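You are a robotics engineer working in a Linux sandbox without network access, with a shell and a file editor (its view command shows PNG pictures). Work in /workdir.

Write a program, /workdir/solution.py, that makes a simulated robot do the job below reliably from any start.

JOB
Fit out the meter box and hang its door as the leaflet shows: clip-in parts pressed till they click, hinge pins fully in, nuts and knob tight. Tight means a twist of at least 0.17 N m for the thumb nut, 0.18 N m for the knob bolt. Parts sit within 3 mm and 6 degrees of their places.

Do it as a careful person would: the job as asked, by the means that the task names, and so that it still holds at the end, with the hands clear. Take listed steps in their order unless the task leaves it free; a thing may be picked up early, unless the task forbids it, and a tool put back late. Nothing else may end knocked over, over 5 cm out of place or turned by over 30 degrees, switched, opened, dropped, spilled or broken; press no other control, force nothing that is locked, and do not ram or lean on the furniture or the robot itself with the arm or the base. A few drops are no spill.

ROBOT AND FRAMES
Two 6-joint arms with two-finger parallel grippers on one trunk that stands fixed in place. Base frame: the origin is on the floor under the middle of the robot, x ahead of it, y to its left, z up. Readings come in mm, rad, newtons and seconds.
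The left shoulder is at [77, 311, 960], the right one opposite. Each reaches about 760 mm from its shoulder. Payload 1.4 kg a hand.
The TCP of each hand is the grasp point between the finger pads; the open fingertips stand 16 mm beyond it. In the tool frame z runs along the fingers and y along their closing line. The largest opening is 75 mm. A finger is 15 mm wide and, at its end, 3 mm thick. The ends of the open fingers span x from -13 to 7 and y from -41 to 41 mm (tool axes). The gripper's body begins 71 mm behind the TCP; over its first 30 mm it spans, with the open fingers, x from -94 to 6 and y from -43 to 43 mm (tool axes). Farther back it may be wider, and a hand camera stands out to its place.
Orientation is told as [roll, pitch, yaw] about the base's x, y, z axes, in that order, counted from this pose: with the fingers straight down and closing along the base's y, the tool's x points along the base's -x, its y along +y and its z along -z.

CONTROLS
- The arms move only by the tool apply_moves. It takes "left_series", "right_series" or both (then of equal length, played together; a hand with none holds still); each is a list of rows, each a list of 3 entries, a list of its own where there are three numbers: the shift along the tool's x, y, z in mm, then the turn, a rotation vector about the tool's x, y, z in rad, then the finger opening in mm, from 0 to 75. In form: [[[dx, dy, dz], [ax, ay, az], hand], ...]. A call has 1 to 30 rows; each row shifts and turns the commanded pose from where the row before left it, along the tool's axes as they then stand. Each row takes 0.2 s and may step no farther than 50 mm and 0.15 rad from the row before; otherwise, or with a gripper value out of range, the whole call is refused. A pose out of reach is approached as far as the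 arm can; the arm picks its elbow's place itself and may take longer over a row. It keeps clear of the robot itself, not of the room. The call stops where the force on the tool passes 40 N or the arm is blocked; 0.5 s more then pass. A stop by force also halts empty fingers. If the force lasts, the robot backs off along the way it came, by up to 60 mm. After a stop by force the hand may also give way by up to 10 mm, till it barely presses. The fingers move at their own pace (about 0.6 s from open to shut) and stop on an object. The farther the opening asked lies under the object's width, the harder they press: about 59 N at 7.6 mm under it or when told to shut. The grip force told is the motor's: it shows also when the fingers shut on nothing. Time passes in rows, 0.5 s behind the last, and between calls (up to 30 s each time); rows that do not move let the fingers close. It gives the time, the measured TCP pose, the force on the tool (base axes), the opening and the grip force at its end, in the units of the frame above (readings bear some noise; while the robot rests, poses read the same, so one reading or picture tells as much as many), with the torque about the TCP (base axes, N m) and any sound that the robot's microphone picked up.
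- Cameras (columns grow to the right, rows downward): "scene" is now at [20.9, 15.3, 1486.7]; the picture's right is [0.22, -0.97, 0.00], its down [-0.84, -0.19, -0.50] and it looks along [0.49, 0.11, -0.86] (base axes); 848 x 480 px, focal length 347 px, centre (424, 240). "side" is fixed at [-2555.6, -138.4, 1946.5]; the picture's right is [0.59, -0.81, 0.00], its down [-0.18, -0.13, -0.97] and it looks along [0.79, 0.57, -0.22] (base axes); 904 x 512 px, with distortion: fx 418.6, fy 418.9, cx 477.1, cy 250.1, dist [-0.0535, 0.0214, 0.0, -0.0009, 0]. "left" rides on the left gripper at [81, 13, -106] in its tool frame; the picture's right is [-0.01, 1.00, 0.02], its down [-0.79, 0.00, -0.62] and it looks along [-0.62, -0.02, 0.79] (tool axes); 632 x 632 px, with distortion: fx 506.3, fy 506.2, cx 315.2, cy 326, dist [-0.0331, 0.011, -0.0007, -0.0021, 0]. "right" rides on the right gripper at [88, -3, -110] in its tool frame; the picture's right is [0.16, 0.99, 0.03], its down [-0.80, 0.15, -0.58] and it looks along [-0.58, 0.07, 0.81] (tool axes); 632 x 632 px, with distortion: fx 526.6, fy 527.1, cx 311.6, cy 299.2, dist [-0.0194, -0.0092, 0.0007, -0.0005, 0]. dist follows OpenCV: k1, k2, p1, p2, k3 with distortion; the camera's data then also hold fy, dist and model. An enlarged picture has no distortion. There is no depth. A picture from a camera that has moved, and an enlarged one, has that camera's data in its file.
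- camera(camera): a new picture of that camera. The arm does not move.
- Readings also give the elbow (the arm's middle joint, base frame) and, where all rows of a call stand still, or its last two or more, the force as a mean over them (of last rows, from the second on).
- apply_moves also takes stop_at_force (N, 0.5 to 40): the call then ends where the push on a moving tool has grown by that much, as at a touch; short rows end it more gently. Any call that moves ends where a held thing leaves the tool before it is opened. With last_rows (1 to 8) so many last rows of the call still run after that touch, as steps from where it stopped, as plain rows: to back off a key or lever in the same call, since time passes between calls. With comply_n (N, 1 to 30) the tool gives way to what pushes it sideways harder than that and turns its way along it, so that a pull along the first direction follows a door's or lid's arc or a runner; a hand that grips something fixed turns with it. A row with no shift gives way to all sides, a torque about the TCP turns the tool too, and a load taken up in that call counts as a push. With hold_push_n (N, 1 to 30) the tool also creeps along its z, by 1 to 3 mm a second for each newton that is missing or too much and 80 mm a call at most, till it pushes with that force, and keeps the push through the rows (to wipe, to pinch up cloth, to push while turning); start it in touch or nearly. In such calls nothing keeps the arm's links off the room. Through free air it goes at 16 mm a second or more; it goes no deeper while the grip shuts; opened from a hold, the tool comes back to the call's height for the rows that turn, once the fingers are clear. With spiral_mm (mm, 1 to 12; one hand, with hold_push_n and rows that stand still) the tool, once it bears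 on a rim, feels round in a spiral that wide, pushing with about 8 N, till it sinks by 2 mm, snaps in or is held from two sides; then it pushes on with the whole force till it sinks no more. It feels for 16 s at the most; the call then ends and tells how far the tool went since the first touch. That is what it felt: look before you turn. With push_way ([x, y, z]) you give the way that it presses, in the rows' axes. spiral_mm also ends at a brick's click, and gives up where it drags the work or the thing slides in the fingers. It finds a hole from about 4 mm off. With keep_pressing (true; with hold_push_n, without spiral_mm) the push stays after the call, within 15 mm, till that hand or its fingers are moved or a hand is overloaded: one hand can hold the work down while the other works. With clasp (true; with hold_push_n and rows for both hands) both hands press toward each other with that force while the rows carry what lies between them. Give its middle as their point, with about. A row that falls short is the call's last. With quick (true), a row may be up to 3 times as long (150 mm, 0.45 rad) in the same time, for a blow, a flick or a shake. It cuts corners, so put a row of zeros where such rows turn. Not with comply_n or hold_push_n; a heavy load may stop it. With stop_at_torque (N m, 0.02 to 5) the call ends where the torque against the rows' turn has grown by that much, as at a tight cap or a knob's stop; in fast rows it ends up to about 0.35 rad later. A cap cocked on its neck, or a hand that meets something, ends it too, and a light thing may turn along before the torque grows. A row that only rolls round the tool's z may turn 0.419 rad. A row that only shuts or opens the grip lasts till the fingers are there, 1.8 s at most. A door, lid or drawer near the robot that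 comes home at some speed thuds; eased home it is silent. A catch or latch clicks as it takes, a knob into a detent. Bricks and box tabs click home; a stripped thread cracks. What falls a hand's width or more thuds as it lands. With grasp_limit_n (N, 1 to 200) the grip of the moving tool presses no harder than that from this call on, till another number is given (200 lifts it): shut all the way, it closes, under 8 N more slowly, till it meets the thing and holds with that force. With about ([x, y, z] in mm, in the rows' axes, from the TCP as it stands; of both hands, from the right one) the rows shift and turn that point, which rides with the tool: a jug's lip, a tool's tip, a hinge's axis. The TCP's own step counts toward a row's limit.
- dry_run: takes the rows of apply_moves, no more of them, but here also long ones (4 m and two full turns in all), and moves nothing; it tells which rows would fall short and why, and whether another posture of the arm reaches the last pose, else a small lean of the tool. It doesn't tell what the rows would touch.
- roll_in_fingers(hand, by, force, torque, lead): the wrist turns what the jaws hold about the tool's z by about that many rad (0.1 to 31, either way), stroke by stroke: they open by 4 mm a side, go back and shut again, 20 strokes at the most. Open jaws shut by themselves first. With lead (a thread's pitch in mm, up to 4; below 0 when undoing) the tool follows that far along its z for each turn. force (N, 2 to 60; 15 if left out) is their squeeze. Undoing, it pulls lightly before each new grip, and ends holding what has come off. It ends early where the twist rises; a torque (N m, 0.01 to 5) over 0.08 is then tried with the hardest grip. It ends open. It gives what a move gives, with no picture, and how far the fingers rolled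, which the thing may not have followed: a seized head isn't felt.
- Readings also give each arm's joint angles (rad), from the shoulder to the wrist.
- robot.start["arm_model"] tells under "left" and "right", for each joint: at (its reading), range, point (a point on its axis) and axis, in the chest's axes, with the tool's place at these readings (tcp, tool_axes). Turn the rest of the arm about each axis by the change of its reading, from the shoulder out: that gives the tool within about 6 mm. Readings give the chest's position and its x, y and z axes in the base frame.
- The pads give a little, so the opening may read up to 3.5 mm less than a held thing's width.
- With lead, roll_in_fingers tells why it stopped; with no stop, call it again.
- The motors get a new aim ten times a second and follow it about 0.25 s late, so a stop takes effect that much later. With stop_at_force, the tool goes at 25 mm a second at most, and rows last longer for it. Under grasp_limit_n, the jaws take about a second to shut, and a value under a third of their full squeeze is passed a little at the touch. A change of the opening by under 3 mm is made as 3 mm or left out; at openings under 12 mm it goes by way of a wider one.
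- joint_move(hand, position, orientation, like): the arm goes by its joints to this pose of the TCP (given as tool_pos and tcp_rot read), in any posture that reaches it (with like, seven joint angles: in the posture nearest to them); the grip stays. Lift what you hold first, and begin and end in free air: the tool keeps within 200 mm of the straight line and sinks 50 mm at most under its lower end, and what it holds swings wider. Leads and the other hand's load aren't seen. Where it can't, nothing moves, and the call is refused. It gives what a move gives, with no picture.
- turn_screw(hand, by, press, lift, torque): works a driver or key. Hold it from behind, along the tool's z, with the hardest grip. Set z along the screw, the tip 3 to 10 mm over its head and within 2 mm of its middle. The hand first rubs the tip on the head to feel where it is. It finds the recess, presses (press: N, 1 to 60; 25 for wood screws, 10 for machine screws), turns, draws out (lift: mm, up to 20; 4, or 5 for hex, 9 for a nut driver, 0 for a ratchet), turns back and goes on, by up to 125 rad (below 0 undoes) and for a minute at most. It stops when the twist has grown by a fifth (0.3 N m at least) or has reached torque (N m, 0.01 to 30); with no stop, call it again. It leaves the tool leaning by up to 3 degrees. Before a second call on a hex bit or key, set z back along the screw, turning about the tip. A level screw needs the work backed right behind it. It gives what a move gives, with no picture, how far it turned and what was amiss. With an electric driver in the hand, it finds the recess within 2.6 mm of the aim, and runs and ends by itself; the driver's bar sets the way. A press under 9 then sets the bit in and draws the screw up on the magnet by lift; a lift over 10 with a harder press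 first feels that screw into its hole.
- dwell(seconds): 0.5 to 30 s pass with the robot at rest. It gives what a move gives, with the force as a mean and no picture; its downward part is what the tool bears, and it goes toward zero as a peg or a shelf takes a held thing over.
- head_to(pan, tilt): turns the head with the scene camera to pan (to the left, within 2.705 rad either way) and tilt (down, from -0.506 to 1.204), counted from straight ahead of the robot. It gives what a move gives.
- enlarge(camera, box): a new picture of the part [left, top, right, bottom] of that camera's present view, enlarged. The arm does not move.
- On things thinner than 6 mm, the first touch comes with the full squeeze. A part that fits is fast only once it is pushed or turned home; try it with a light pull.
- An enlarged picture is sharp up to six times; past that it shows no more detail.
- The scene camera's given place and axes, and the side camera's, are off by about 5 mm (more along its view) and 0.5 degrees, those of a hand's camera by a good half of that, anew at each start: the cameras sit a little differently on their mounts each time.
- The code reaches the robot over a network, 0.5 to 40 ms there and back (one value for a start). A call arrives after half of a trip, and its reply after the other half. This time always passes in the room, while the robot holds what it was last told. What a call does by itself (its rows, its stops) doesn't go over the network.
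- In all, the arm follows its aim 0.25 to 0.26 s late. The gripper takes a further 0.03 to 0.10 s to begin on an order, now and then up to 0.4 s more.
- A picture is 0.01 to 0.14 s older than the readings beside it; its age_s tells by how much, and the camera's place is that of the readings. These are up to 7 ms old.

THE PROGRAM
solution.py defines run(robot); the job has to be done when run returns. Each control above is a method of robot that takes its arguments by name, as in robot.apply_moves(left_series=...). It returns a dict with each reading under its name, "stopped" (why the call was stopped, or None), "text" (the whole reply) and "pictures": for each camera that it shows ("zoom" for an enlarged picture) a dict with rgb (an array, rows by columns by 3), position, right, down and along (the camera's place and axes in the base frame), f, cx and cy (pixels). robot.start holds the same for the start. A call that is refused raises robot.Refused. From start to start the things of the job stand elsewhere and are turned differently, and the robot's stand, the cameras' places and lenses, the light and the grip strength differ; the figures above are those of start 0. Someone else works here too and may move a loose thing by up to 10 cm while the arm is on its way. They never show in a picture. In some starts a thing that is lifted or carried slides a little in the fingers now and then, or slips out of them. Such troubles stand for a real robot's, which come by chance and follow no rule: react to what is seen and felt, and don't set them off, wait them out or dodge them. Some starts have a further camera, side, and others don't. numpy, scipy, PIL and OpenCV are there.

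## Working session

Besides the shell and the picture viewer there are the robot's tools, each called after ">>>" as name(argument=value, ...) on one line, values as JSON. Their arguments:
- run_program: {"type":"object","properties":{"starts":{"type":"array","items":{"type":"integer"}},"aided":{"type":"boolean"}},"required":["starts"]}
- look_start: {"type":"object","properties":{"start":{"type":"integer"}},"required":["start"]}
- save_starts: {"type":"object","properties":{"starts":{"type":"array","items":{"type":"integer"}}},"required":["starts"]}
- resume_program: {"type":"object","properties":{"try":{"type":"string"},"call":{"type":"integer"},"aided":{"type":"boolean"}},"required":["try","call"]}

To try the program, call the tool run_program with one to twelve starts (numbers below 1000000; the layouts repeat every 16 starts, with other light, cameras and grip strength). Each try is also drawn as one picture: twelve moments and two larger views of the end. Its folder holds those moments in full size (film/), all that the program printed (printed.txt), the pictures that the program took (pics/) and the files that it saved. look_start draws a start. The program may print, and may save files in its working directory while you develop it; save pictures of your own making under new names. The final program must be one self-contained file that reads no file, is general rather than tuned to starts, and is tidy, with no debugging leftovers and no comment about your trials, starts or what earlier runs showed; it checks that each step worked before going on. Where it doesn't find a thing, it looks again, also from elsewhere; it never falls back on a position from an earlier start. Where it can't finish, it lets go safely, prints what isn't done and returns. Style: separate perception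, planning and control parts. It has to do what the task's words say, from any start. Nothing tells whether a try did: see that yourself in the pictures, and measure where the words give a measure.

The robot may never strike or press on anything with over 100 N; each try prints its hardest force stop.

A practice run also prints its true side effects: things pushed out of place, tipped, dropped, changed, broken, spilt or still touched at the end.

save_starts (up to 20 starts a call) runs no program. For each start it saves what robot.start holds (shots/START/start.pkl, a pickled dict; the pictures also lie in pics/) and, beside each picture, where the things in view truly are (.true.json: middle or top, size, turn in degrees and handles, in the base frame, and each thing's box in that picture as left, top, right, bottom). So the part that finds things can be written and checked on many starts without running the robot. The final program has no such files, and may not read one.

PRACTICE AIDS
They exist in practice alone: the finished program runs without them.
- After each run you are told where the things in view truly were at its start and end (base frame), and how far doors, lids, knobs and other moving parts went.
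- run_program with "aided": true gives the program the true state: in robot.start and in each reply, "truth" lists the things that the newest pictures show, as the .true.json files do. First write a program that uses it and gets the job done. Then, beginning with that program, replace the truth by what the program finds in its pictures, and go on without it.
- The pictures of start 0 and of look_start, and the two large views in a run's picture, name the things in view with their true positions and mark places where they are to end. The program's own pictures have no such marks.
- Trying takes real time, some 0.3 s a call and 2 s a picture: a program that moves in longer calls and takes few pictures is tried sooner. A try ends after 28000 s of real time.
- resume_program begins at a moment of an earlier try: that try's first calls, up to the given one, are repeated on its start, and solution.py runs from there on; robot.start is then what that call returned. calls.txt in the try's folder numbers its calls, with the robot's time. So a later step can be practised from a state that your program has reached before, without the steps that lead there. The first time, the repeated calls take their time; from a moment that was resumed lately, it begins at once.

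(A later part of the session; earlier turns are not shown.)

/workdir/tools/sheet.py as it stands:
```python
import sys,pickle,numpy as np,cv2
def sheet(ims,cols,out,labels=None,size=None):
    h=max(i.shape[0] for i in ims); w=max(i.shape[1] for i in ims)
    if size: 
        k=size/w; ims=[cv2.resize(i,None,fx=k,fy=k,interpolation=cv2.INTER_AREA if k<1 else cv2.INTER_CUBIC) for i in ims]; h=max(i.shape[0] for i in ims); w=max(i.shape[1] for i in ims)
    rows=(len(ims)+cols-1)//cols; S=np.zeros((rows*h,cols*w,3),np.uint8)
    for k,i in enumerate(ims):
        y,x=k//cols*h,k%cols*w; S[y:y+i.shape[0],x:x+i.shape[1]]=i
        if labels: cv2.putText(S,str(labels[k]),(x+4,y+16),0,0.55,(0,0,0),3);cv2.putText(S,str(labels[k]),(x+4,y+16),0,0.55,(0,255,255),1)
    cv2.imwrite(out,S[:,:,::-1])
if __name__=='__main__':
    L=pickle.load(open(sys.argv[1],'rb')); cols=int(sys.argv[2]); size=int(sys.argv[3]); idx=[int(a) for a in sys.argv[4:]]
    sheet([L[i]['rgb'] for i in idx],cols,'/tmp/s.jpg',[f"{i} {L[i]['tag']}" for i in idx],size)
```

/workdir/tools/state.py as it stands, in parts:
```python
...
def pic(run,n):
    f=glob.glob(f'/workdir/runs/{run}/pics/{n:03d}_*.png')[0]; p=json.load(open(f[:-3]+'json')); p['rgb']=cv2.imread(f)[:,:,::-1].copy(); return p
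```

View /workdir/runs/036_start0/film.png

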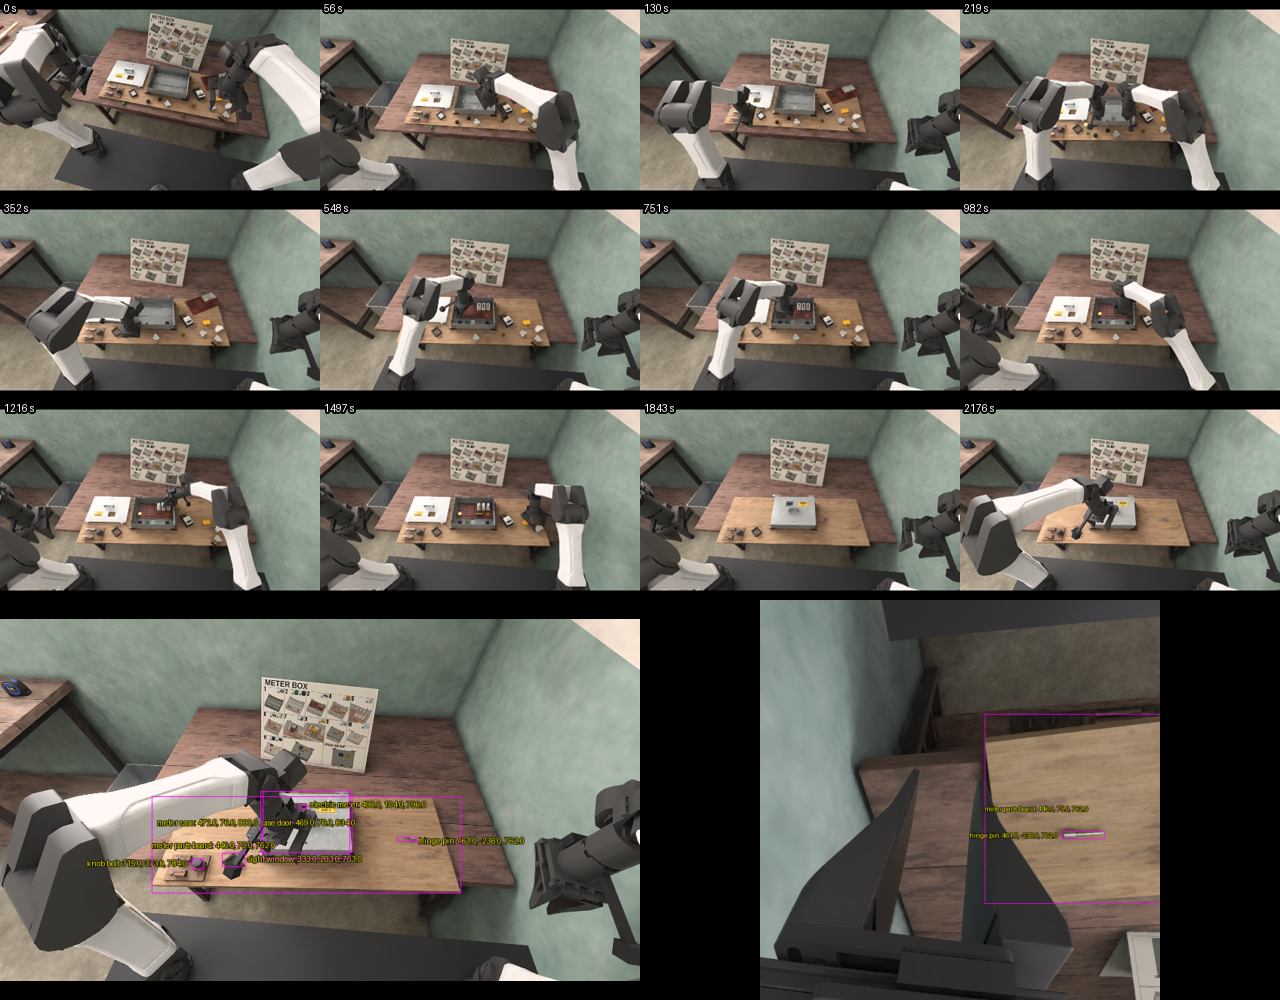

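```bash
cd /workdir && sed -n 800,886p runs/036_start0/log.txt | cut -c1-170; ls runs/036_start0/dbg | tail -32 | tr '\n' ' '; sed -n 420,426p runs/036_start0/calls.txt | cut -c1-400; cat tools/dbg2.py tools/state.py
```

```text
[1079 1752s]   off [ 0.4  1.3 17.7] [ 0.  -0.1 -0.3] lean 7
[1081 1754s]    sight 0.64 n13 [ 1.2 -0.4  0.2] [-0.1 -0.2  0. ]
[1081 1754s]    load 0.59 n388 [-0.  -0.1 -0. ] [ 0. -0.  0.] w 11.0
[1081 1754s]   off [ 0.3  1.4 16.5] [ 0.1 -0.  -0. ] lean 7
[1083 1756s]    sight 0.70 n15 [0.7 0.1 0.1] [-0.1 -0.1  0.1]
[1083 1756s]    load 0.58 n383 [ 0.1 -0.1 -0. ] [ 0.  -0.1  0.1] w 11.0
[1083 1756s]   off [ 0.1 -0.9  2.1] [0.1 0.2 0.1] lean 7
[1083 1756s]   misfit [2.7 0.9]
[1084 1757s]    push 9 [-1.8 -0.2 -0.6] [-0.4, 0.0, 7.3]
[1085 1757s]    sight 0.52 n20 [ 0.   0.5 -0.3] [ 0.1  0.  -0. ]
[1085 1757s]    load 0.60 n379 [ 0.5 -0.  -0.1] [-0.3  0.2 -0.1] w 11.0
[1085 1757s]   off [ 0.6 -0.3 -0.1] [-0.2 -0.2 -0.1] lean 7
[1085 1757s]   misfit [0.7 0.7]
[1089 1762s] CHECKPOINT case door
[1092 1772s]    sight 0.54 n500 [-5.5  1.5 -0.4] [0.2 1.  0. ]
[1092 1772s]    part hinge pin 0.36 n101 [-0.3  0.6 -0.2] [ 0.4 -0.1  0. ]
[1099 1786s]    home [-2.   2.7 -1.3]
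[1102 1788s]    load 0.40 n106 [-0.4  0.6  0.1] [-1.5  0.   0. ] w 8.8
[1102 1788s] pick hinge pin left 10.3 reads 8.8 lean 31 grip 58.7 tip [-2.8  0.4 51.4] plan [ 0.   0.  49.3]
[1104 1792s]    sight 0.56 n135 [-2.6  1.1 -0.7] [ 0.6  0.5 -0.1]
[1104 1792s]    load 0.54 n106 [ 0.6 -0.   0. ] [ 0.5 -0.   0. ] w 8.8
[1104 1792s]   off [-21.8  -1.8  -5.5] [-1.1  0.9  0.1] lean 29
[1106 1793s]    sight 0.42 n190 [-1.8  0.8 -0.4] [ 0.1  0.2 -0.1]
[1106 1793s]    load 0.48 n106 [-0. -0.  0.] [ 0.5 -0.   0.3] w 8.8
[1106 1793s]   off [-47.1  -1.   -2. ] [-0.5  0.5  0.2] lean 29
[1108 1795s]    sight 0.40 n227 [-0.9  0.3 -2.4] [0.3 0.4 0.1]
[1108 1795s]    load 0.39 n67 [ 0.1 -0.   0. ] [ 0.2 -0.1  0.4] w 8.8
[1108 1795s]   off [-25.4  -0.6   0.6] [ 0.2 -0.7 -0.4] lean 31
[1108 1795s]   misfit [25.4  0.9]
[1109 1798s]    push 5 [ 0.  -1.  -0.5] [1.3, 5.8, -1.0]
[1110 1798s]    sight 0.51 n121 [-2.2 -1.7 -2. ] [-0.1  0.6 -0. ]
[1110 1798s]    load 0.38 n31 [-0.1  0.1 -0. ] [-0.4 -0.  -0. ] w 8.8
[1110 1798s]   off [-0.6  1.2  1.1] [ 0.1 -1.3  0.4] lean 31
[1110 1798s]   misfit [0.7 1.7]
[1114 1804s] CHECKPOINT hinge pin
[1116 1809s]    sight 0.52 n407 [-2.8  4.1  0.8] [0.8 0.6 0.2]
[1116 1809s]    part hinge pin 0.59 n136 [-0.2  0.9  0.2] [-0.7 -0.  -0.1]
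[1119 1814s]    home [-0.5  0.1 -1.5]
[1122 1817s]    load 0.46 n115 [ 0.3  0.3 -0. ] [-0.2 -0.1 -0.3] w 8.8
[1122 1817s] pick hinge pin left 10.3 reads 8.8 lean 29 grip 59.0 tip [-1.2 -0.3 49.3] plan [ 0.   0.  49.3]
[1125 1826s]    sight 0.80 n107 [ 0.6 -2.1  2.2] [-0.3 -0.3  0.2]
[1125 1826s]    load 0.45 n116 [-0.  -0.1 -0. ] [-0.3 -0.5  0.2] w 8.8
[1125 1826s]   off [-3.2  0.  26.5] [0.7 0.5 0. ] lean 30
[1130 1832s]    sight 0.78 n96 [ 0.7 -2.3  2.2] [-0.3 -0.3  0.3]
[1130 1832s]    part hinge pin 0.53 n138 [ 0.7  0.1 -1.2] [0.  0.6 0.1]
[1134 1843s]    jig 0.60 n374 [-0.6 -0.3  0. ] [0.  0.  0.1] [458.23  68.29 766.63  -1.53   0.94]
[1136 1848s]    sight 0.62 n176 [ 0.1 -1.8 -1.9] [ 0.4  0.2 -0.1]
[1136 1848s]    part hinge pin 0.45 n137 [-1.2 -0.4 -1.3] [-0.1 -0.2 -0.1]
[1143 1862s]    home [-2.2 -0.4 -0.7]
[1146 1865s]    load 0.46 n113 [-0.4 -0.2 -0.3] [0.1 0.1 0.3] w 8.8
[1146 1865s] pick hinge pin right 10.3 reads 8.8 lean 1 grip 59.1 tip [-2.4 -0.3 47.1] plan [ 0.   0.  49.3]
[1148 1868s]    sight 0.80 n26 [ 0.7 -0.9  0.4] [-0.2 -0.1 -0. ]
[1148 1868s]    load 0.62 n113 [ 0.1 -0.   0. ] [ 0.5 -0.  -0.4] w 8.8
[1148 1868s]   off [ 1.4 -4.2 27.6] [-0.4  0.7 -1.1] lean 1
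[1153 1874s]    sight 0.85 n24 [ 0.4 -1.3  0.5] [-0.3 -0.1  0. ]
[1153 1874s]    part hinge pin 0.42 n137 [ 0.3 -0.3 -1.2] [ 0.5 -0.7 -0.8]
[1155 1878s]    sight 0.00 n0 [0. 0. 0.] [0. 0. 0.]
[1155 1878s]    part hinge pin 0.34 n116 [-1.6 -3.4  0.2] [ 0.4 -0.1 -0.6]
[1162 1892s]    home [-4.3  1.4 -1.5]
[1165 1895s]    load 0.32 n97 [0.5 2.7 0.4] [ 0.1 -0.1 -0.3] w 8.5
[1165 1895s] pick hinge pin right 10.3 reads 8.5 lean 38 grip 58.9 tip [-1.8  0.4 50.6] plan [ 0.  -0.  49.3]
[1167 1898s]    sight 0.65 n162 [3.9 1.7 3.9] [ 0.7 -1.1  0. ]
[1167 1898s]    load 0.37 n97 [ 0. -0. -0.] [-0.6 -0.1 -1.5] w 8.5
[1167 1898s]   off [20.2 -1.3 -8.1] [-1.8 -1.3 -2.4] lean 37
[1169 1900s]    sight 0.60 n204 [4.2 2.8 5.2] [ 0.6 -1.3  0.2]
[1169 1900s]    load 0.39 n96 [-0.4 -0.  -0. ] [-0.  -0.  -0.6] w 8.5
[1169 1900s]   off [51.  -1.2 -5.5] [-0.7 -0.7 -1.3] lean 37
[1171 1902s]    sight 0.50 n240 [3.6 4.6 5.3] [ 0.6 -1.1  0.2]
[1171 1902s]    load 0.42 n89 [-0.2 -0.1 -0. ] [ 0.1 -0.  -0.2] w 8.5
[1171 1902s]   off [37.8 -1.6 -2.8] [-0.5  0.1 -1.2] lean 38
[1171 1902s]   misfit [37.9  3.3]
[1172 1905s]    push 5 [  1.1 -29.3 -12.4] [-2.1, -11.8, 0.4]
[1173 1905s]    sight 0.14 n225 [ 4.9 -2.5  1.6] [-0.1 -0.6 -0.6]
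[1173 1905s]    load 0.46 n78 [-0.6 -1.  -0.2] [-0.1  0.1  1.4] w 8.8
[1173 1905s]   off [ 27.6   3.9 -10.2] [-1.1 -2.8 -1.1] lean 35
[1173 1905s]   misfit [27.8 10.9]
[1174 1906s]    push 8 [ -1.5 -23.7 -20.3] [0.8, -13.1, -2.3]
[1175 1906s]    sight 0.20 n235 [ 2.8 -0.6  1.5] [-0.1 -0.9  0.1]
[1175 1906s]    load 0.59 n64 [ 0.6 -0.8 -0.1] [ 0.2 -0.1 -0. ] w 8.8
[1175 1906s]   off [ 25.6   0.7 -23.1] [-2.7 -2.5 -2.7] lean 35
[1175 1906s]   misfit [25.9 23.1]
[1176 1908s]    push 11 [ -0.6 -22.7 -18.5] [-5.9, -15.1, -3.1]
[1177 1908s]    sight 0.14 n231 [ 3.3 -1.9  0.7] [-0.1 -0.5 -0.3]
[1177 1908s]    load 0.59 n59 [ 0.  -0.1 -0. ] [ 0.4 -0.1 -0. ] w 8.8
[1177 1908s]   off [ 24.    1.3 -21.5] [-2.5 -3.3 -2.7] lean 34
[1177 1908s]   misfit [24.3 21.5]
[1177 1908s] TROUBLE the hinge pin does not go right in
1110_load_hinge_pin.jpg 1116_part_hinge_pin.jpg 1122_load_hinge_pin.jpg 1125_load_hinge_pin.jpg 1130_part_hinge_pin.jpg 1136_part_hinge_pin.jpg 1146_load_hinge_pin.jpg 1148_load_hinge_pin.jpg 1153_part_hinge_pin.jpg 1155_part_hinge_pin.jpg 1165_load_hinge_pin.jpg 1167_load_hinge_pin.jpg 1169_load_hinge_pin.jpg 1171_load_hinge_pin.jpg 1173_load_hinge_pin.jpg 1175_load_hinge_pin.jpg 1177_load_hinge_pin.jpg 1203_survey.jpg 1227_survey.jpg 1251_survey.jpg 1275_survey.jpg 1299_survey.jpg 1323_survey.jpg 1347_survey.jpg 1371_survey.jpg 1395_survey.jpg 1419_survey.jpg 1443_survey.jpg 1467_survey.jpg 1491_survey.jpg 1515_survey.jpg 1539_survey.jpg 420 711.4 s camera
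421 712.6 s apply_moves
422 713.7 s apply_moves
423 715.2 s apply_moves
424 716.8 s apply_moves
425 717.5 s joint_move
426 718.6 s apply_moves
import sys,glob,cv2,os
from sheet import sheet
# dbg2.py COLS SIZE RUN:n,n,n ...
cols,size=int(sys.argv[1]),int(sys.argv[2]); F=[]
for a in sys.argv[3:]:
    run,ns=a.split(':')
    for n in ns.split(','): F+=sorted(glob.glob(f'/workdir/runs/{run}/dbg/{int(n):04d}*.jpg'))[:1]
ims=[cv2.imread(f)[:,:,::-1] for f in F]; ims=[cv2.resize(i,None,fx=size/i.shape[1],fy=size/i.shape[1],interpolation=cv2.INTER_AREA) for i in ims]
sheet(ims,cols,'/tmp/s.jpg',[os.path.basename(f)[:-4] for f in F])
"""from state import *; h=load(run,n): a checkpoint, offline"""
import glob,sys
exec(compile(''.join(open(f).read() for f in sorted(glob.glob('/workdir/src/*.py')))+open('/workdir/exp/dev3.py').read(),'solution.py','exec'))
from sheet import sheet
import json
def log(*a): pass
def drawn(*a,**k): pass
class R0: start={'clock':0}; Refused=Exception
def load(run,n): return restore(R0,run,n)
def pic(run,n):
    f=glob.glob(f'/workdir/runs/{run}/pics/{n:03d}_*.png')[0]; p=json.load(open(f[:-3]+'json')); p['rgb']=cv2.imread(f)[:,:,::-1].copy(); return p
```

```bash
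cd /workdir/tools && python3 dbg2.py 4 470 036_start0:1104,1106,1108,1110,1155,1165,1167,1169,1171,1173,1175,1177
```

```text
(no output)
```

View /tmp/s.jpg

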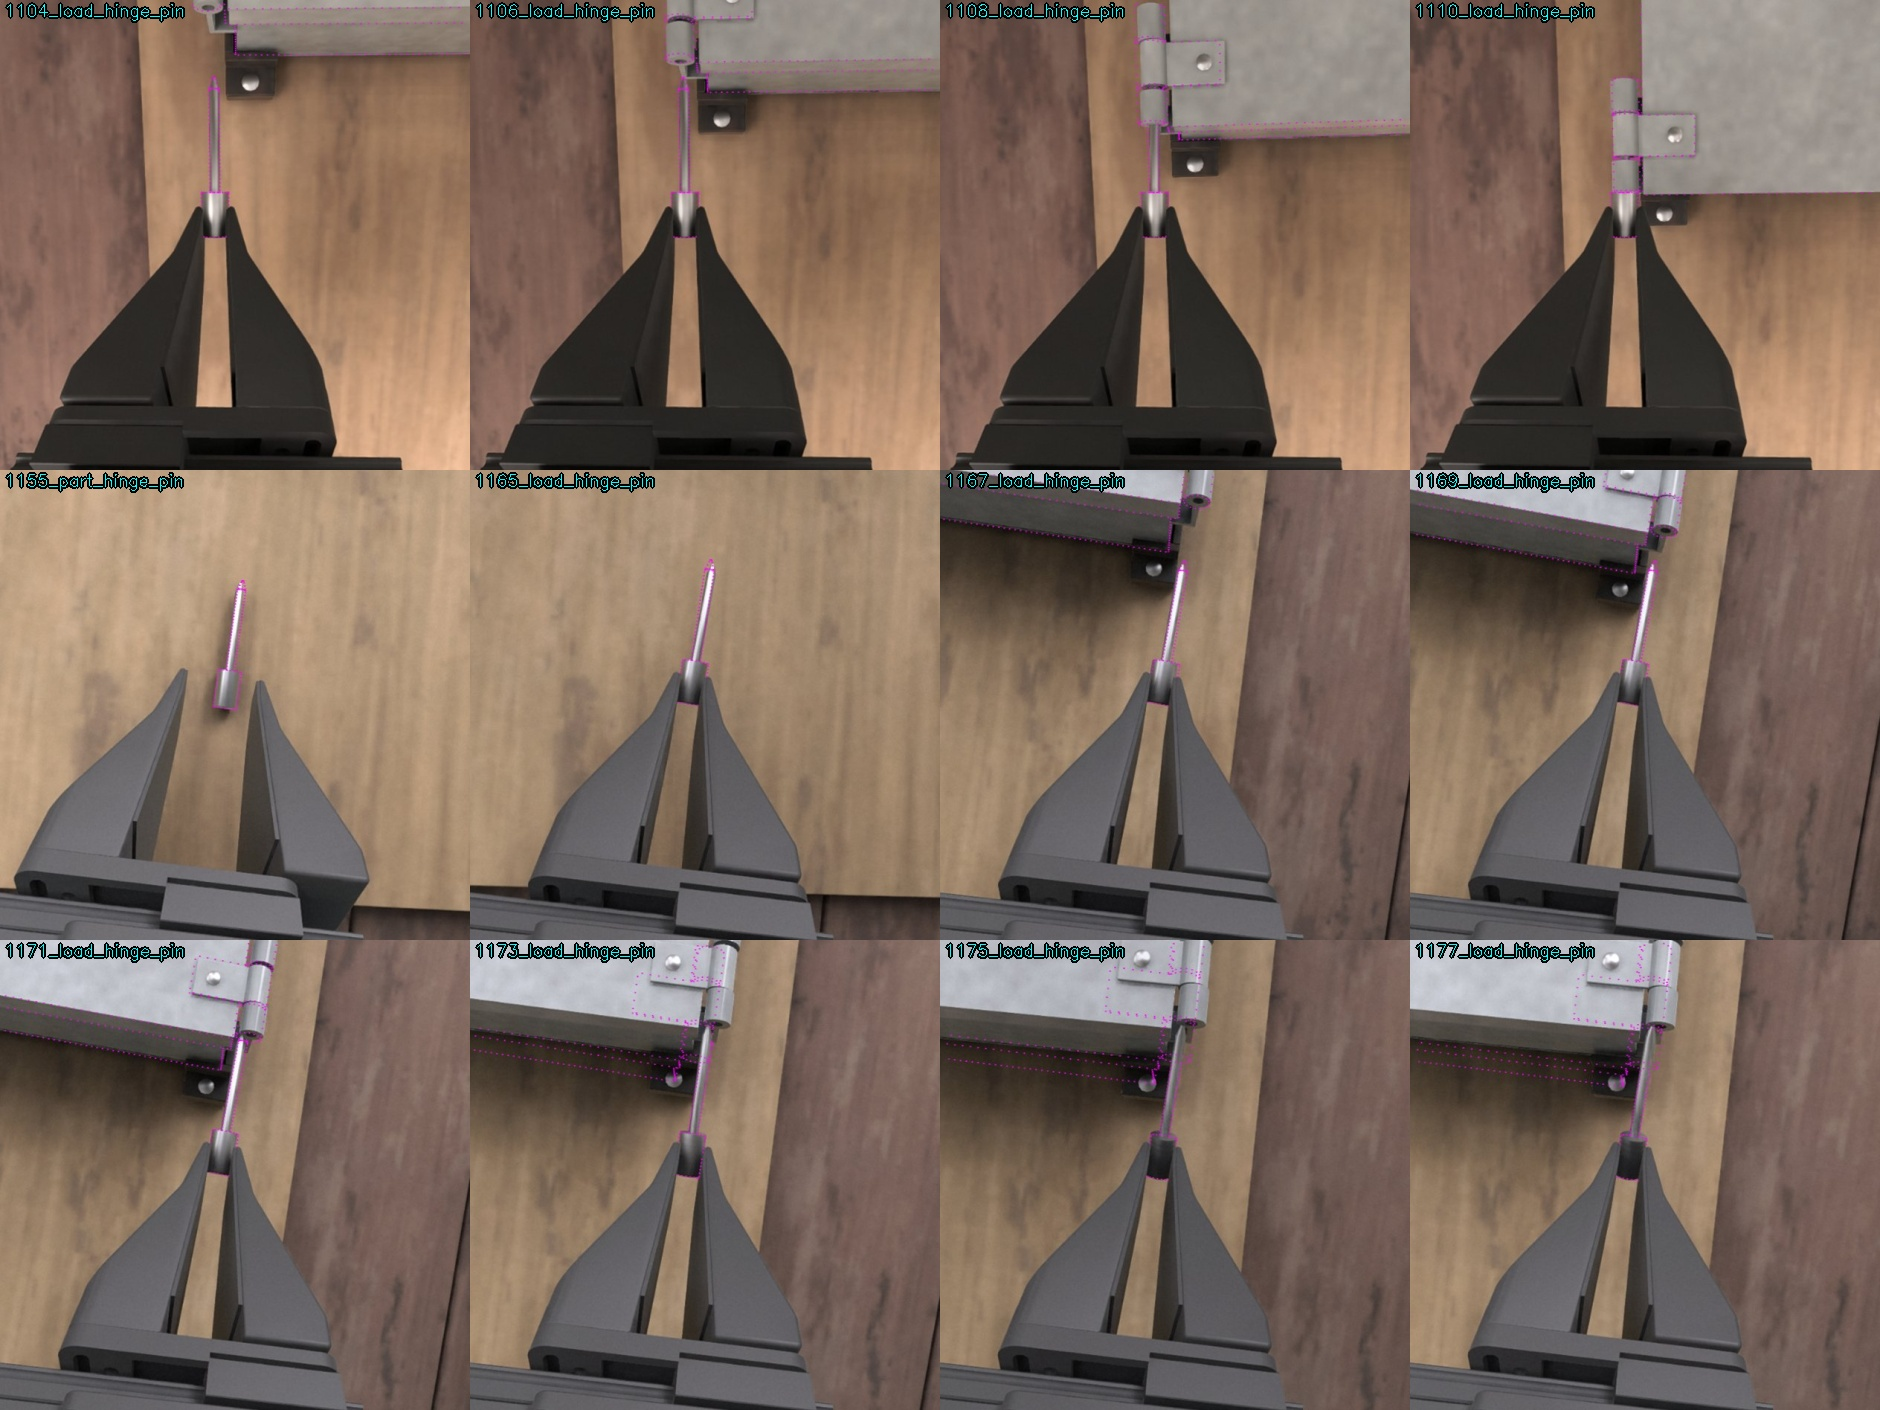

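```bash
cd /workdir && for s in 2 3 4; do echo == $s; grep -v "confirm" runs/036_start$s/log.txt | grep -B9 -A1 -m4 "TROUBLE" | cut -c1-170 | sed 's/_run_module_as_main:203 _run_code:88 <module>:75//' ; done | head -150
```

```text
== 2
[116 232s]    sight 0.67 n158 [-1.2 -0.1 -0.5] [-0.4  0.1  0.4]
[116 232s]    part earth grommet 0.76 n130 [ 0.3 -0.7  1.8] [-0.8 -0.3 -0.3]
[120 240s]    jig 0.66 n1200 [-0.  0.  0.] [0. 0. 0.] [546.89 109.18 764.82  -1.52   0.96]
[122 247s]    sight 0.55 n174 [ 1.  -3.5  1.4] [-0.5 -0.5 -0.1]
[122 247s]    part thumb nut 0.71 n114 [-0.7 -0.8 -0.1] [-0.   0.2  1.2]
[126 255s]    home [-1.3 -0.5 -1.5]
[129 258s]    load 0.61 n84 [ 0.  -0.1  0. ] [-0.1  0.2 -0. ] w 20.2
[129 258s] pick thumb nut left 21.6 reads 20.2 lean 22 grip 53.9 tip [0.3 0.1 4.8] plan [ 1.5 -0.   6.9]
[130 259s] NOTE stopped in row 7 (left hand): the held thing left the tool; the commanded pose is now the measured one
[130 259s] TROUBLE stopped in row 7 (left hand): the held thing left the tool; the commanded pose is now the measured o
[130 259s] draw_near:2269 persist:2244 secure:2284 put_on_board:2172 put:2089 hover:2064 travel:2019 fly:1939 drive:1951 play:1965 
[140 269s]    jig 0.63 n1200 [0.2 0.  0. ] [0. 0. 0.] [546.86 109.18 764.82  -1.52   0.96]
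[148 269s]    find thumb nut [(0.58, array([333.,   6., 748.]))]
[148 269s] survey missing []
[151 280s]    sight 0.60 n72 [-1.7 -1.3  0.4] [-0.  -0.3 -0.2]
[151 280s]    part thumb nut 0.72 n124 [-0.8 -1.8 -0.6] [-0.5  1.1  6. ]
[153 283s]    home [-1.2  0.8 -0.3]
[156 285s]    load 0.58 n106 [-0.3 -0.3 -0. ] [-0.7  0.2  0.2] w 20.8
[156 285s] pick thumb nut left 21.6 reads 20.8 lean 29 grip 54.3 tip [ 0.6 -0.7 10.8] plan [ 0.   0.  10.6]
[157 292s] NOTE stopped in row 27 (left hand): the held thing left the tool; the commanded pose is now the measured one
[157 292s] TROUBLE stopped in row 27 (left hand): the held thing left the tool; the commanded pose is now the measured 
[157 292s] draw_near:2269 persist:2244 secure:2284 put_on_board:2172 bring:2155 put:2089 hover:2064 travel:2019 fly:1939 drive:1951 play:1965 
--
[779 1356s]   misfit [5.3 0.6]
[780 1358s]    push 10 [-0.3 -1.   1.3] [-3.0, -1.1, 12.0]
[781 1359s]    push 16 [-1.5 -1.7 -0.8] [0.0, 0.9, 14.2]
[782 1360s] NOTE heard: snap
[782 1360s]    push 22 [-3.2 -3.2 -8.1] [-0.3, 1.9, 18.4]
[786 1366s] CHECKPOINT fuse carrier
[788 1373s]    sight 0.38 n19 [ 0.3 -2.2  0.2] [-0.3 -0.   0.3]
[788 1373s]    part fuse carrier 0.72 n187 [-0.9 -0.9 -2.3] [ 0.2  0.2 -0.2]
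[795 1386s]    home [ 5.6 -2.   3.5]
[796 1388s] TROUBLE the fingers shut to 0.0 mm on the 28.8 mm of the fuse carrier
[796 1388s] _run_code:88 <module>:75 run:2501 run:2421 carry_out:2287 persist:2244 fit:2304 bring:2151 pick:2055 
[805 1395s]    jig 0.60 n1200 [-0.1 -0.   0. ] [0. 0. 0.] [460.34 105.06 764.82  -1.52   0.96]
[817 1395s] survey missing []
[819 1401s]    sight 0.50 n26 [-0.  -3.7 -0.3] [-0.6 -0.   0.2]
[819 1401s]    part fuse carrier 0.75 n174 [-7.7  3.5 -2.2] [-0.3  0.4  9.2]
[826 1416s]    home [ 5.3 -1.4  6.2]
[827 1417s] TROUBLE the fingers shut to 0.0 mm on the 28.8 mm of the fuse carrier
[827 1417s] _run_code:88 <module>:75 run:2501 run:2421 carry_out:2287 persist:2244 fit:2304 bring:2151 pick:2055 
== 3
[66 128s] NOTE the right forearm leant on something, up to 7 N
[67 128s]    sight 0.64 n102 [ 0.3 -1.3  0.4] [-0.5  0.2 -0. ]
[67 128s]    part cable grommet 0.80 n179 [ 0.4 -1.1  0.7] [0.1 0.2 0.7]
[68 135s] NOTE the right forearm leant on something, up to 7 N
[70 135s]    jig 0.67 n1200 [0.  0.2 0. ] [0. 0. 0.] [654.1  117.83 755.15  -1.65   0.94]
[71 141s] NOTE the right forearm leant on something, up to 19 N
[72 141s]    sight 0.74 n90 [-1.9 -0.6 -0.7] [-0.1  0.   0.2]
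[72 141s]    part earth grommet 0.06 n130 [-1.8 -1.5  0.1] [ 0.  -0.6 -0.1]
[72 141s]    find earth grommet [(0.73, array([437., -77., 739.]))]
[72 141s] TROUBLE the earth grommet is no longer where it was
[72 141s] run:2501 run:2419 draw_near:2269 persist:2244 secure:2284 put_on_board:2172 bring:2151 pick:2048 look_at:2099 
--
[134 224s]    sight 0.91 n33 [-1.  -2.   0.5] [-0.3  0.2  0.3]
[134 224s]    part thumb nut 0.57 n102 [-0.1 -0.2 -3.3] [0.8 0.5 2.4]
[136 233s] NOTE the right forearm leant on something, up to 15 N
[142 233s]    jig 0.67 n1200 [-0.1 -0.1  0. ] [0. 0. 0.] [654.15 117.68 755.15  -1.65   0.94]
[154 233s] survey missing []
[155 241s] NOTE the right forearm leant on something, up to 10 N
[156 241s]    sight 0.54 n500 [ 0.4  1.6 -0.5] [0.2 0.  0. ]
[157 243s] NOTE the right forearm leant on something, up to 9 N
[158 244s] NOTE the right forearm leant on something, up to 22 N | stopped in row 4 (right hand): the arm was blocked; the commanded pose is now the measured one
[158 244s] TROUBLE stopped in row 4 (right hand): the arm was blocked; the commanded pose is now the measured one
[158 244s] <module>:75 run:2501 run:2419 draw_near:2272 persist:2244 slide_jig:2186 travel:2019 fly:1939 drive:1951 play:1965 
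[168 252s]    jig 0.67 n1200 [-0.  -0.1  0. ] [0. 0. 0.] [654.08 117.9  755.15  -1.65   0.94]
[180 252s] survey missing []
[182 260s]    sight 0.57 n500 [ 0.  -0.5 -0.7] [ 0.1  0.  -0.2]
[185 269s]    sight 0.52 n500 [1.9 1.9 0.5] [ 0.3 -0.2 -0. ]
[205 308s] NOTE the right forearm leant on something, up to 7 N
[214 308s] TROUBLE the box is not seen where it should be
[214 308s]  run:2501 run:2419 draw_near:2272 persist:2244 slide_jig:2203 track_jig:1416 
[223 308s] TROUBLE the box is not seen where it should be
[223 308s] _run_code:88 <module>:75 run:2501 run:2419 draw_near:2272 persist:2243 recover:2255 look_round:2259 track_jig:1416 
== 4
[101 209s]    sight 0.83 n17 [-2.3 -3.3  0.3] [-0.3  0.4 -0.1]
[101 209s]    load 0.51 n111 [-0.4 -0.4 -0.1] [ 5.7 -3.7 -0. ] w 28.6
[101 209s]   off [-3.4  0.4 26.2] [ 2.8  6.  -0. ] lean 45
[106 215s]    sight 0.92 n17 [-1.6 -1.6  0.5] [-0.2  0.3 -0. ]
[106 215s]    part fuse carrier 0.65 n158 [-2.6 -2.3 -0.7] [-2.   0.7 -0.7]
[108 222s]    jig 0.64 n1200 [-0.  0.  0.] [ 0.  0. -0.] [636.49 -37.96 768.96  -1.6    0.97]
[111 231s]    sight 0.68 n346 [-0.4  1.7 -1.2] [0.1 0.1 0.3]
[111 231s]    part cable grommet 0.73 n152 [ 2.7  0.6 -1. ] [ 0.2  0.1 -0.3]
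[118 245s]    home [-1.7 -1.1 -3.4]
[119 246s] TROUBLE the fingers shut to 0.0 mm on the 25.1 mm of the cable grommet
[119 246s] <module>:75 run:2501 run:2419 draw_near:2269 persist:2244 secure:2284 put_on_board:2172 bring:2151 pick:2055 
--
[1043 1864s]   off [ 0.2 -2.4  9.7] [-0.7  0.2 -0.6] lean 14
[1043 1864s]   misfit [9.9 2.4]
[1044 1864s]    sight 0.56 n97 [-1.5 -0.8  0.5] [-0.   0.1 -0. ]
[1044 1864s]    load 0.65 n121 [0. 0. 0.] [0.  0.1 0. ] w 28.4
[1044 1864s]   off [ 0.2 -2.4  9.7] [-0.7  0.2 -0.5] lean 14
[1044 1864s]   misfit [9.9 2.4]
[1050 1875s]    jig 0.53 n425 [ 0. -0.  0.] [ 0.  0. -0.] [501.23 -36.5  768.96  -1.63   0.97]
[1053 1883s]    sight 0.34 n165 [-1.   2.   0.5] [ 0.2 -0.2 -0.1]
[1059 1897s]    home [-2.8 -1.7  1. ]
[1060 1898s] TROUBLE the fingers missed the knob bolt
[1060 1898s]  run:2501 run:2421 carry_out:2289 persist:2244 tighten:2398 
--
[1080 1910s] survey missing []
[1083 1920s]    sight 0.40 n173 [0.2 1.3 2.4] [ 0.1 -0.4 -0. ]
[1086 1926s]    home [ 1.1 -0.8  0.3]
[1088 1930s]    twist 0.00 by -45 30.8 0 [-0.2  2.  -1.2  1.  -0.9  1.2]
[1089 1932s]    twist -0.01 by -45 30.8 1 [-0.2  1.8 -1.   0.6 -1.1  1.2]
[1090 1935s]    twist 0.01 by -45 30.8 0 [-0.2 -0.5  0.2 -0.7 -0.5  0.9]
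[1091 1938s]    twist 0.04 by -45 30.8 1 [-0.3 -0.5  0.4 -0.9 -0.1  1. ]
[1095 1947s]    sight 0.36 n172 [ 0.3 -1.2  1.8] [-0.3 -0.3  0.2]
[1097 1950s]    home [-1.  -1.2 -0.2]
[1098 1951s] TROUBLE the fingers missed the knob bolt
[1098 1951s]  run:2501 run:2421 carry_out:2289 persist:2244 tighten:2398 
[1109 1963s]    jig 0.50 n681 [-0.5 -1.1  0. ] [0.  0.  0.1] [502.09 -37.99 768.96  -1.63   0.97]
[1118 1963s] survey missing []
[1121 1973s]    sight 0.39 n184 [0.3 1.8 2.2] [ 0.2 -0.5  0. ]
[1123 1977s]    home [-0.6  0.4  0.4]
[1124 1978s] TROUBLE the fingers missed the knob bolt
[1124 1978s]  run:2501 run:2421 carry_out:2289 persist:2244 tighten:2398 
```

```bash
cd /workdir && for s in 0 2 3 4; do echo == $s; grep NOTE runs/036_start$s/log.txt | grep -v "heard: snap$" | cut -c1-120 | head -20; done; cd tools;  python3 dbg2.py 5 380 036_start2:788,819 036_start4:111,1036,1038,1040,1042,1043 036_start3:67,72; ls ../runs/036_start4/dbg | tail -32 | tr '\n' ' '
```

```text
== 0
== 2
[130 259s] NOTE stopped in row 7 (left hand): the held thing left the tool; the commanded pose is now the measured one
[157 292s] NOTE stopped in row 27 (left hand): the held thing left the tool; the commanded pose is now the measured one
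== 3
[11 10s] NOTE the right forearm leant on something, up to 9 N
[13 13s] NOTE the right forearm leant on something, up to 9 N
[15 19s] NOTE the right forearm leant on something, up to 9 N
[17 26s] NOTE the right forearm leant on something, up to 9 N
[19 32s] NOTE the right forearm leant on something, up to 8 N
[20 33s] NOTE the right forearm leant on something, up to 8 N
[22 37s] NOTE the right forearm leant on something, up to 8 N
[24 41s] NOTE the right forearm leant on something, up to 9 N
[26 47s] NOTE the right forearm leant on something, up to 9 N
[27 53s] NOTE the right forearm leant on something, up to 8 N
[42 88s] NOTE the right forearm leant on something, up to 10 N
[55 111s] NOTE the right forearm leant on something, up to 7 N
[57 113s] NOTE the right forearm leant on something, up to 7 N
[58 114s] NOTE the right forearm leant on something, up to 6 N
[59 116s] NOTE the right forearm leant on something, up to 6 N
[61 122s] NOTE the right forearm leant on something, up to 7 N
[63 124s] NOTE the right forearm leant on something, up to 8 N
[64 126s] NOTE the right forearm leant on something, up to 8 N
[65 127s] NOTE the right forearm leant on something, up to 7 N
[66 128s] NOTE the right forearm leant on something, up to 7 N
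== 4
0967_load_hinge_pin.jpg 0969_load_hinge_pin.jpg 0971_load_hinge_pin.jpg 0973_load_hinge_pin.jpg 0975_load_hinge_pin.jpg 0977_load_hinge_pin.jpg 0979_load_hinge_pin.jpg 0986_part_hinge_pin.jpg 0991_load_hinge_pin.jpg 0993_load_hinge_pin.jpg 0998_part_hinge_pin.jpg 1004_part_hinge_pin.jpg 1011_load_hinge_pin.jpg 1014_load_hinge_pin.jpg 1016_load_hinge_pin.jpg 1018_load_hinge_pin.jpg 1020_load_hinge_pin.jpg 1022_load_hinge_pin.jpg 1031_part_knob_bolt.jpg 1037_load_knob_bolt.jpg 1039_load_knob_bolt.jpg 1041_load_knob_bolt.jpg 1043_load_knob_bolt.jpg 1044_load_knob_bolt.jpg 1080_survey.jpg 1118_survey.jpg 1144_survey.jpg 1170_survey.jpg 1195_survey.jpg 1220_survey.jpg 1246_survey.jpg 1273_survey.jpg 
```

View /tmp/s.jpg

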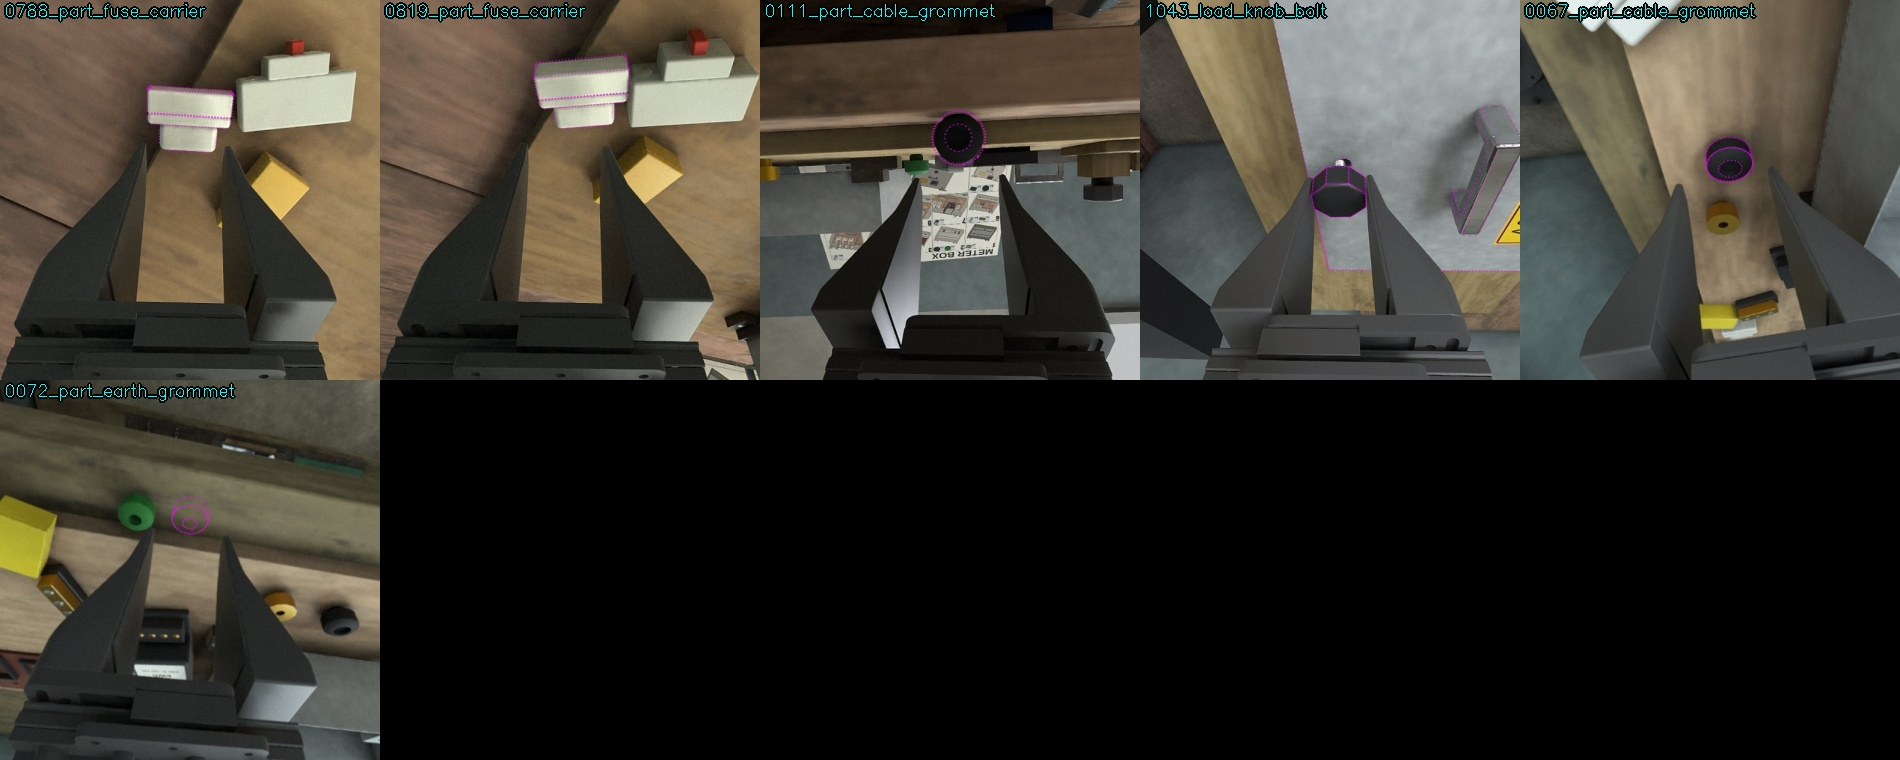

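View /workdir/runs/036_start3/film.png

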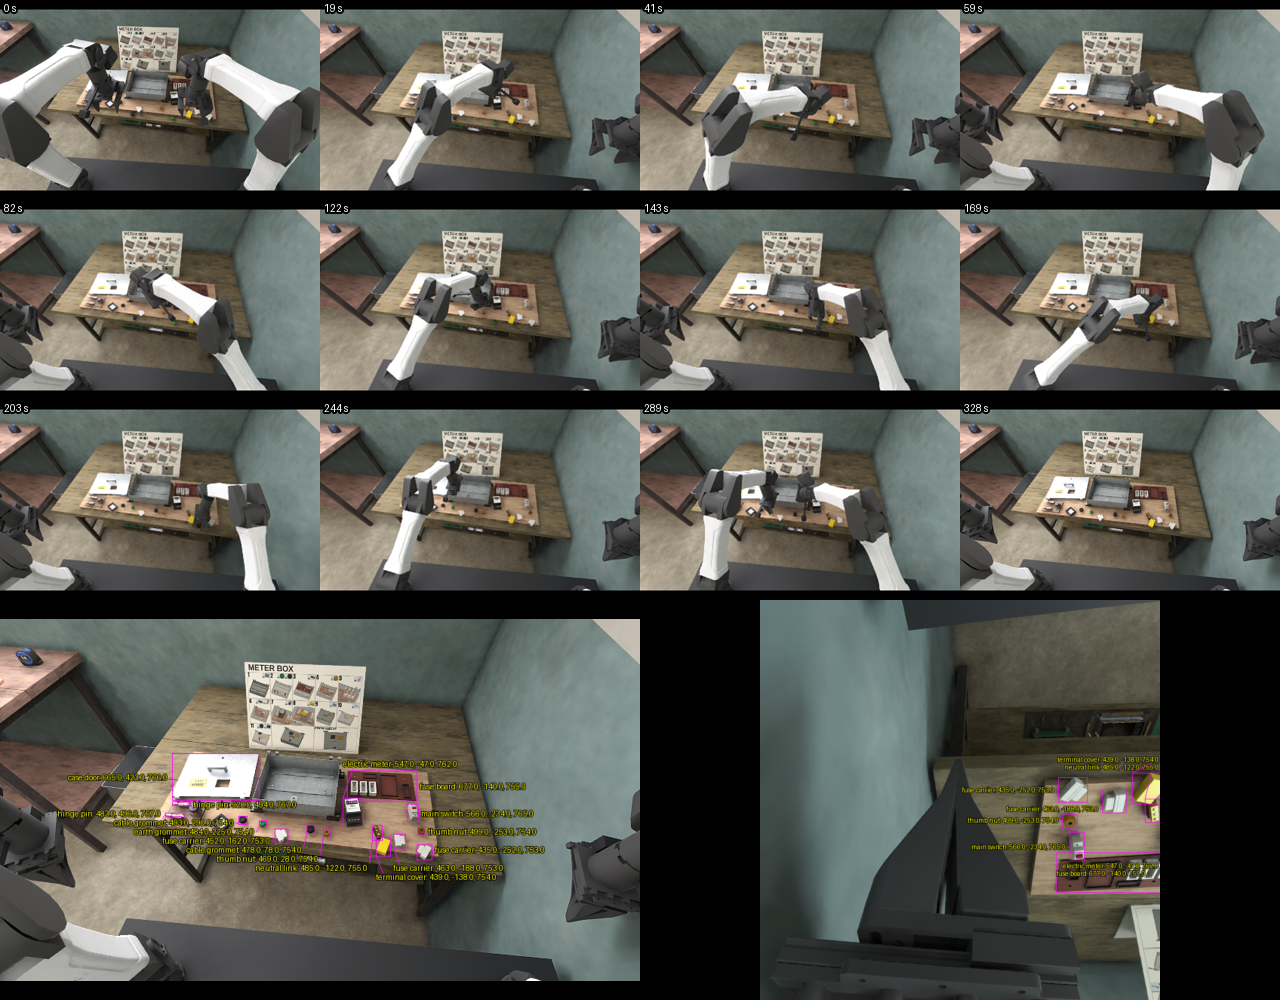

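```bash
cd /workdir && grep -n "misfit\|off\|twist" runs/035_start0/log.txt | head -12; grep -v "sight\|load" runs/036_start4/log.txt | awk -F'[][ ]' '$2>=955 && $2<=1060' | cut -c1-140; cd tools; python3 - <<'E'
from state import *
ims=[pic('036_start4',n)['rgb'] for n in (1044,1053,1083,1095,1121,1147)]
sheet([cv2.resize(i[120:440,160:480],(480,480),interpolation=cv2.INTER_CUBIC) for i in ims],3,'/tmp/s.jpg',None)
E
```

```text
8:[206 370s]   off [-3.4 -0.3 16.4] [-0.5  0.1 -0.1] lean 1
11:[208 372s]   off [ 0.6 -1.4 19.8] [-0.3 -0.4 -0.4] lean 0
14:[210 374s]   off [-0.3  0.5  5.2] [ 0.3  0.7 -0.1] lean 1
15:[210 374s]   misfit [5.4 0.5]
18:[211 374s]   off [-0.2  0.4  5.2] [ 0.3  0.7 -0.2] lean 1
19:[211 374s]   misfit [5.4 0.5]
24:[220 393s]    twist 0.02 by -45 27.2 0 [-0.4  1.2 -0.2  0.1 -0.1  0.3]
25:[221 395s]    twist 0.04 by -45 27.2 0 [-0.5  1.2 -0.1 -0.2 -0.9  0.5]
26:[222 398s]    twist 0.05 by -45 27.2 0 [-0.4 -0.6  0.7 -0.9 -0.5  0.6]
27:[223 400s]    twist 0.05 by -45 27.2 0 [-0.3 -0.4  0.6 -0.6 -0.1  0.5]
30:[230 415s]    twist 0.06 by -45 27.2 0 [-0.3  1.5 -0.4  0.2 -0.9  0.5]
31:[231 417s]    twist 0.02 by -45 27.2 0 [-0.4  1.5 -0.4 -0.1 -0.7  0.3]
[957 1720s] CHECKPOINT case door
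[960 1730s]    part hinge pin 0.44 n110 [-0.1  0.9  0.8] [0.1 0.  0.8]
[964 1738s]    home [ 1.4  0.2 -1.5]
[967 1741s] pick hinge pin left 10.6 reads 9.5 lean 48 grip 54.8 tip [-2.5  0.8 50.9] plan [-0.   0.  50.9]
[969 1744s]   off [-19.6   0.7  -1.3] [-0.7 -1.2 -0.3] lean 50
[971 1745s]   off [-49.3   0.9  -1.7] [-0.2 -1.5 -0.8] lean 50
[973 1747s]   off [-41.5  -0.5   1.4] [-0.  -1.9 -1.2] lean 49
[973 1747s]   misfit [41.7  1.5]
[975 1749s]   off [-46.9  -0.3   0.3] [-0.7 -1.   0.1] lean 48
[977 1751s]   off [-26.9  -0.1   0.2] [ 0.6 -0.1 -1.1] lean 48
[977 1751s]   misfit [27.   0.2]
[978 1754s]    push 5 [ 1.1 -2.  -3. ] [5.2, 5.1, -1.8]
[979 1754s]   off [-0.1  2.4 -4.2] [-0.1  0.5  0.3] lean 47
[979 1754s]   misfit [0.2 4.8]
[983 1759s] CHECKPOINT hinge pin
[986 1769s]    part hinge pin 0.50 n107 [ 0.4  0.3 -0.1] [ 0.6 -0.   0.8]
[988 1772s]    home [ 1.   0.5 -0.7]
[991 1774s] pick hinge pin left 10.6 reads 9.2 lean 1 grip 55.3 tip [-3.5 -0.1 52.4] plan [-2.   0.  50.9]
[993 1781s]   off [-1.6  1.8 26.8] [-0.5 -0.  -0.5] lean 0
[998 1787s]    part hinge pin 0.40 n119 [ 2.   1.1 -0.2] [-0.3  0.3 -0.5]
[1001 1793s]    jig 0.57 n384 [-0.2  1.4  0. ] [0.  0.  0.2] [501.14 -36.73 768.96  -1.63   0.97]
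[1004 1803s]    part hinge pin 0.40 n90 [ 0.4  1.5 -0.2] [ 0.1 -1.3  0.4]
[1008 1811s]    home [-1.4  0.2  0.8]
[1011 1814s] pick hinge pin right 10.6 reads 9.2 lean 47 grip 54.4 tip [ 0.2 -0.2 52.4] plan [ 0.   0.  50.9]
[1014 1822s]   off [-1.5  0.7 29. ] [0.  0.8 0.9] lean 49
[1016 1823s]   off [18.5  0.5 -0.4] [-0.  -0.   0.4] lean 48
[1018 1824s]   off [48.3 -0.6 -3.2] [-0.7 -0.2  0.2] lean 48
[1020 1827s]   off [26.3  0.1  1. ] [0.7 0.7 1.4] lean 49
[1020 1827s]   misfit [26.4  1. ]
[1021 1830s]    push 5 [0.6 2.8 0.6] [0.0, -5.6, -1.4]
[1022 1830s]   off [-2.7 -0.2  1. ] [-0.1  0.7  0.7] lean 49
[1022 1830s]   misfit [-2.6  1.1]
[1026 1835s] CHECKPOINT hinge pin
[1029 1841s]    jig 0.58 n397 [0.1 0.3 0. ] [0.  0.  0.1] [501.19 -36.5  768.96  -1.62   0.97]
[1031 1847s]    part knob bolt 0.73 n120 [ 0.8 -0.3 -0. ] [ 0.1  1.  -0.1]
[1034 1852s]    home [ 0.1  1.  -0.6]
[1037 1855s] pick knob bolt left 28.3 reads 28.4 lean 14 grip 55.1 tip [ 0.6 -0.1 18.8] plan [ 1.7 -0.  19.1]
[1039 1860s]   off [-2.6  1.1 14.5] [ 0.1  0.3 -0.5] lean 13
[1041 1862s]   off [ 0.4 -0.1 20. ] [-0.1 -0.3 -0.4] lean 14
[1043 1864s]   off [ 0.2 -2.4  9.7] [-0.7  0.2 -0.6] lean 14
[1043 1864s]   misfit [9.9 2.4]
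[1044 1864s]   off [ 0.2 -2.4  9.7] [-0.7  0.2 -0.5] lean 14
[1044 1864s]   misfit [9.9 2.4]
[1050 1875s]    jig 0.53 n425 [ 0. -0.  0.] [ 0.  0. -0.] [501.23 -36.5  768.96  -1.63   0.97]
[1059 1897s]    home [-2.8 -1.7  1. ]
[1060 1898s] TROUBLE the fingers missed the knob bolt
[1060 1898s] _run_module_as_main:203 _run_code:88 <module>:75 run:2501 run:2421 carry_out:2289 persist:2244 tighten:2398 Traceback (most recent call last):
  File "<stdin>", line 2, in <module>
  File "/workdir/tools/state.py", line 11, in pic
    f=glob.glob(f'/workdir/runs/{run}/pics/{n:03d}_*.png')[0]; p=json.load(open(f[:-3]+'json')); p['rgb']=cv2.imread(f)[:,:,::-1].copy(); return p
      ~~~~~~~~~~~~~~~~~~~~~~~~~~~~~~~~~~~~~~~~~~~~~~~~~~~~^^^
IndexError: list index out of range
```

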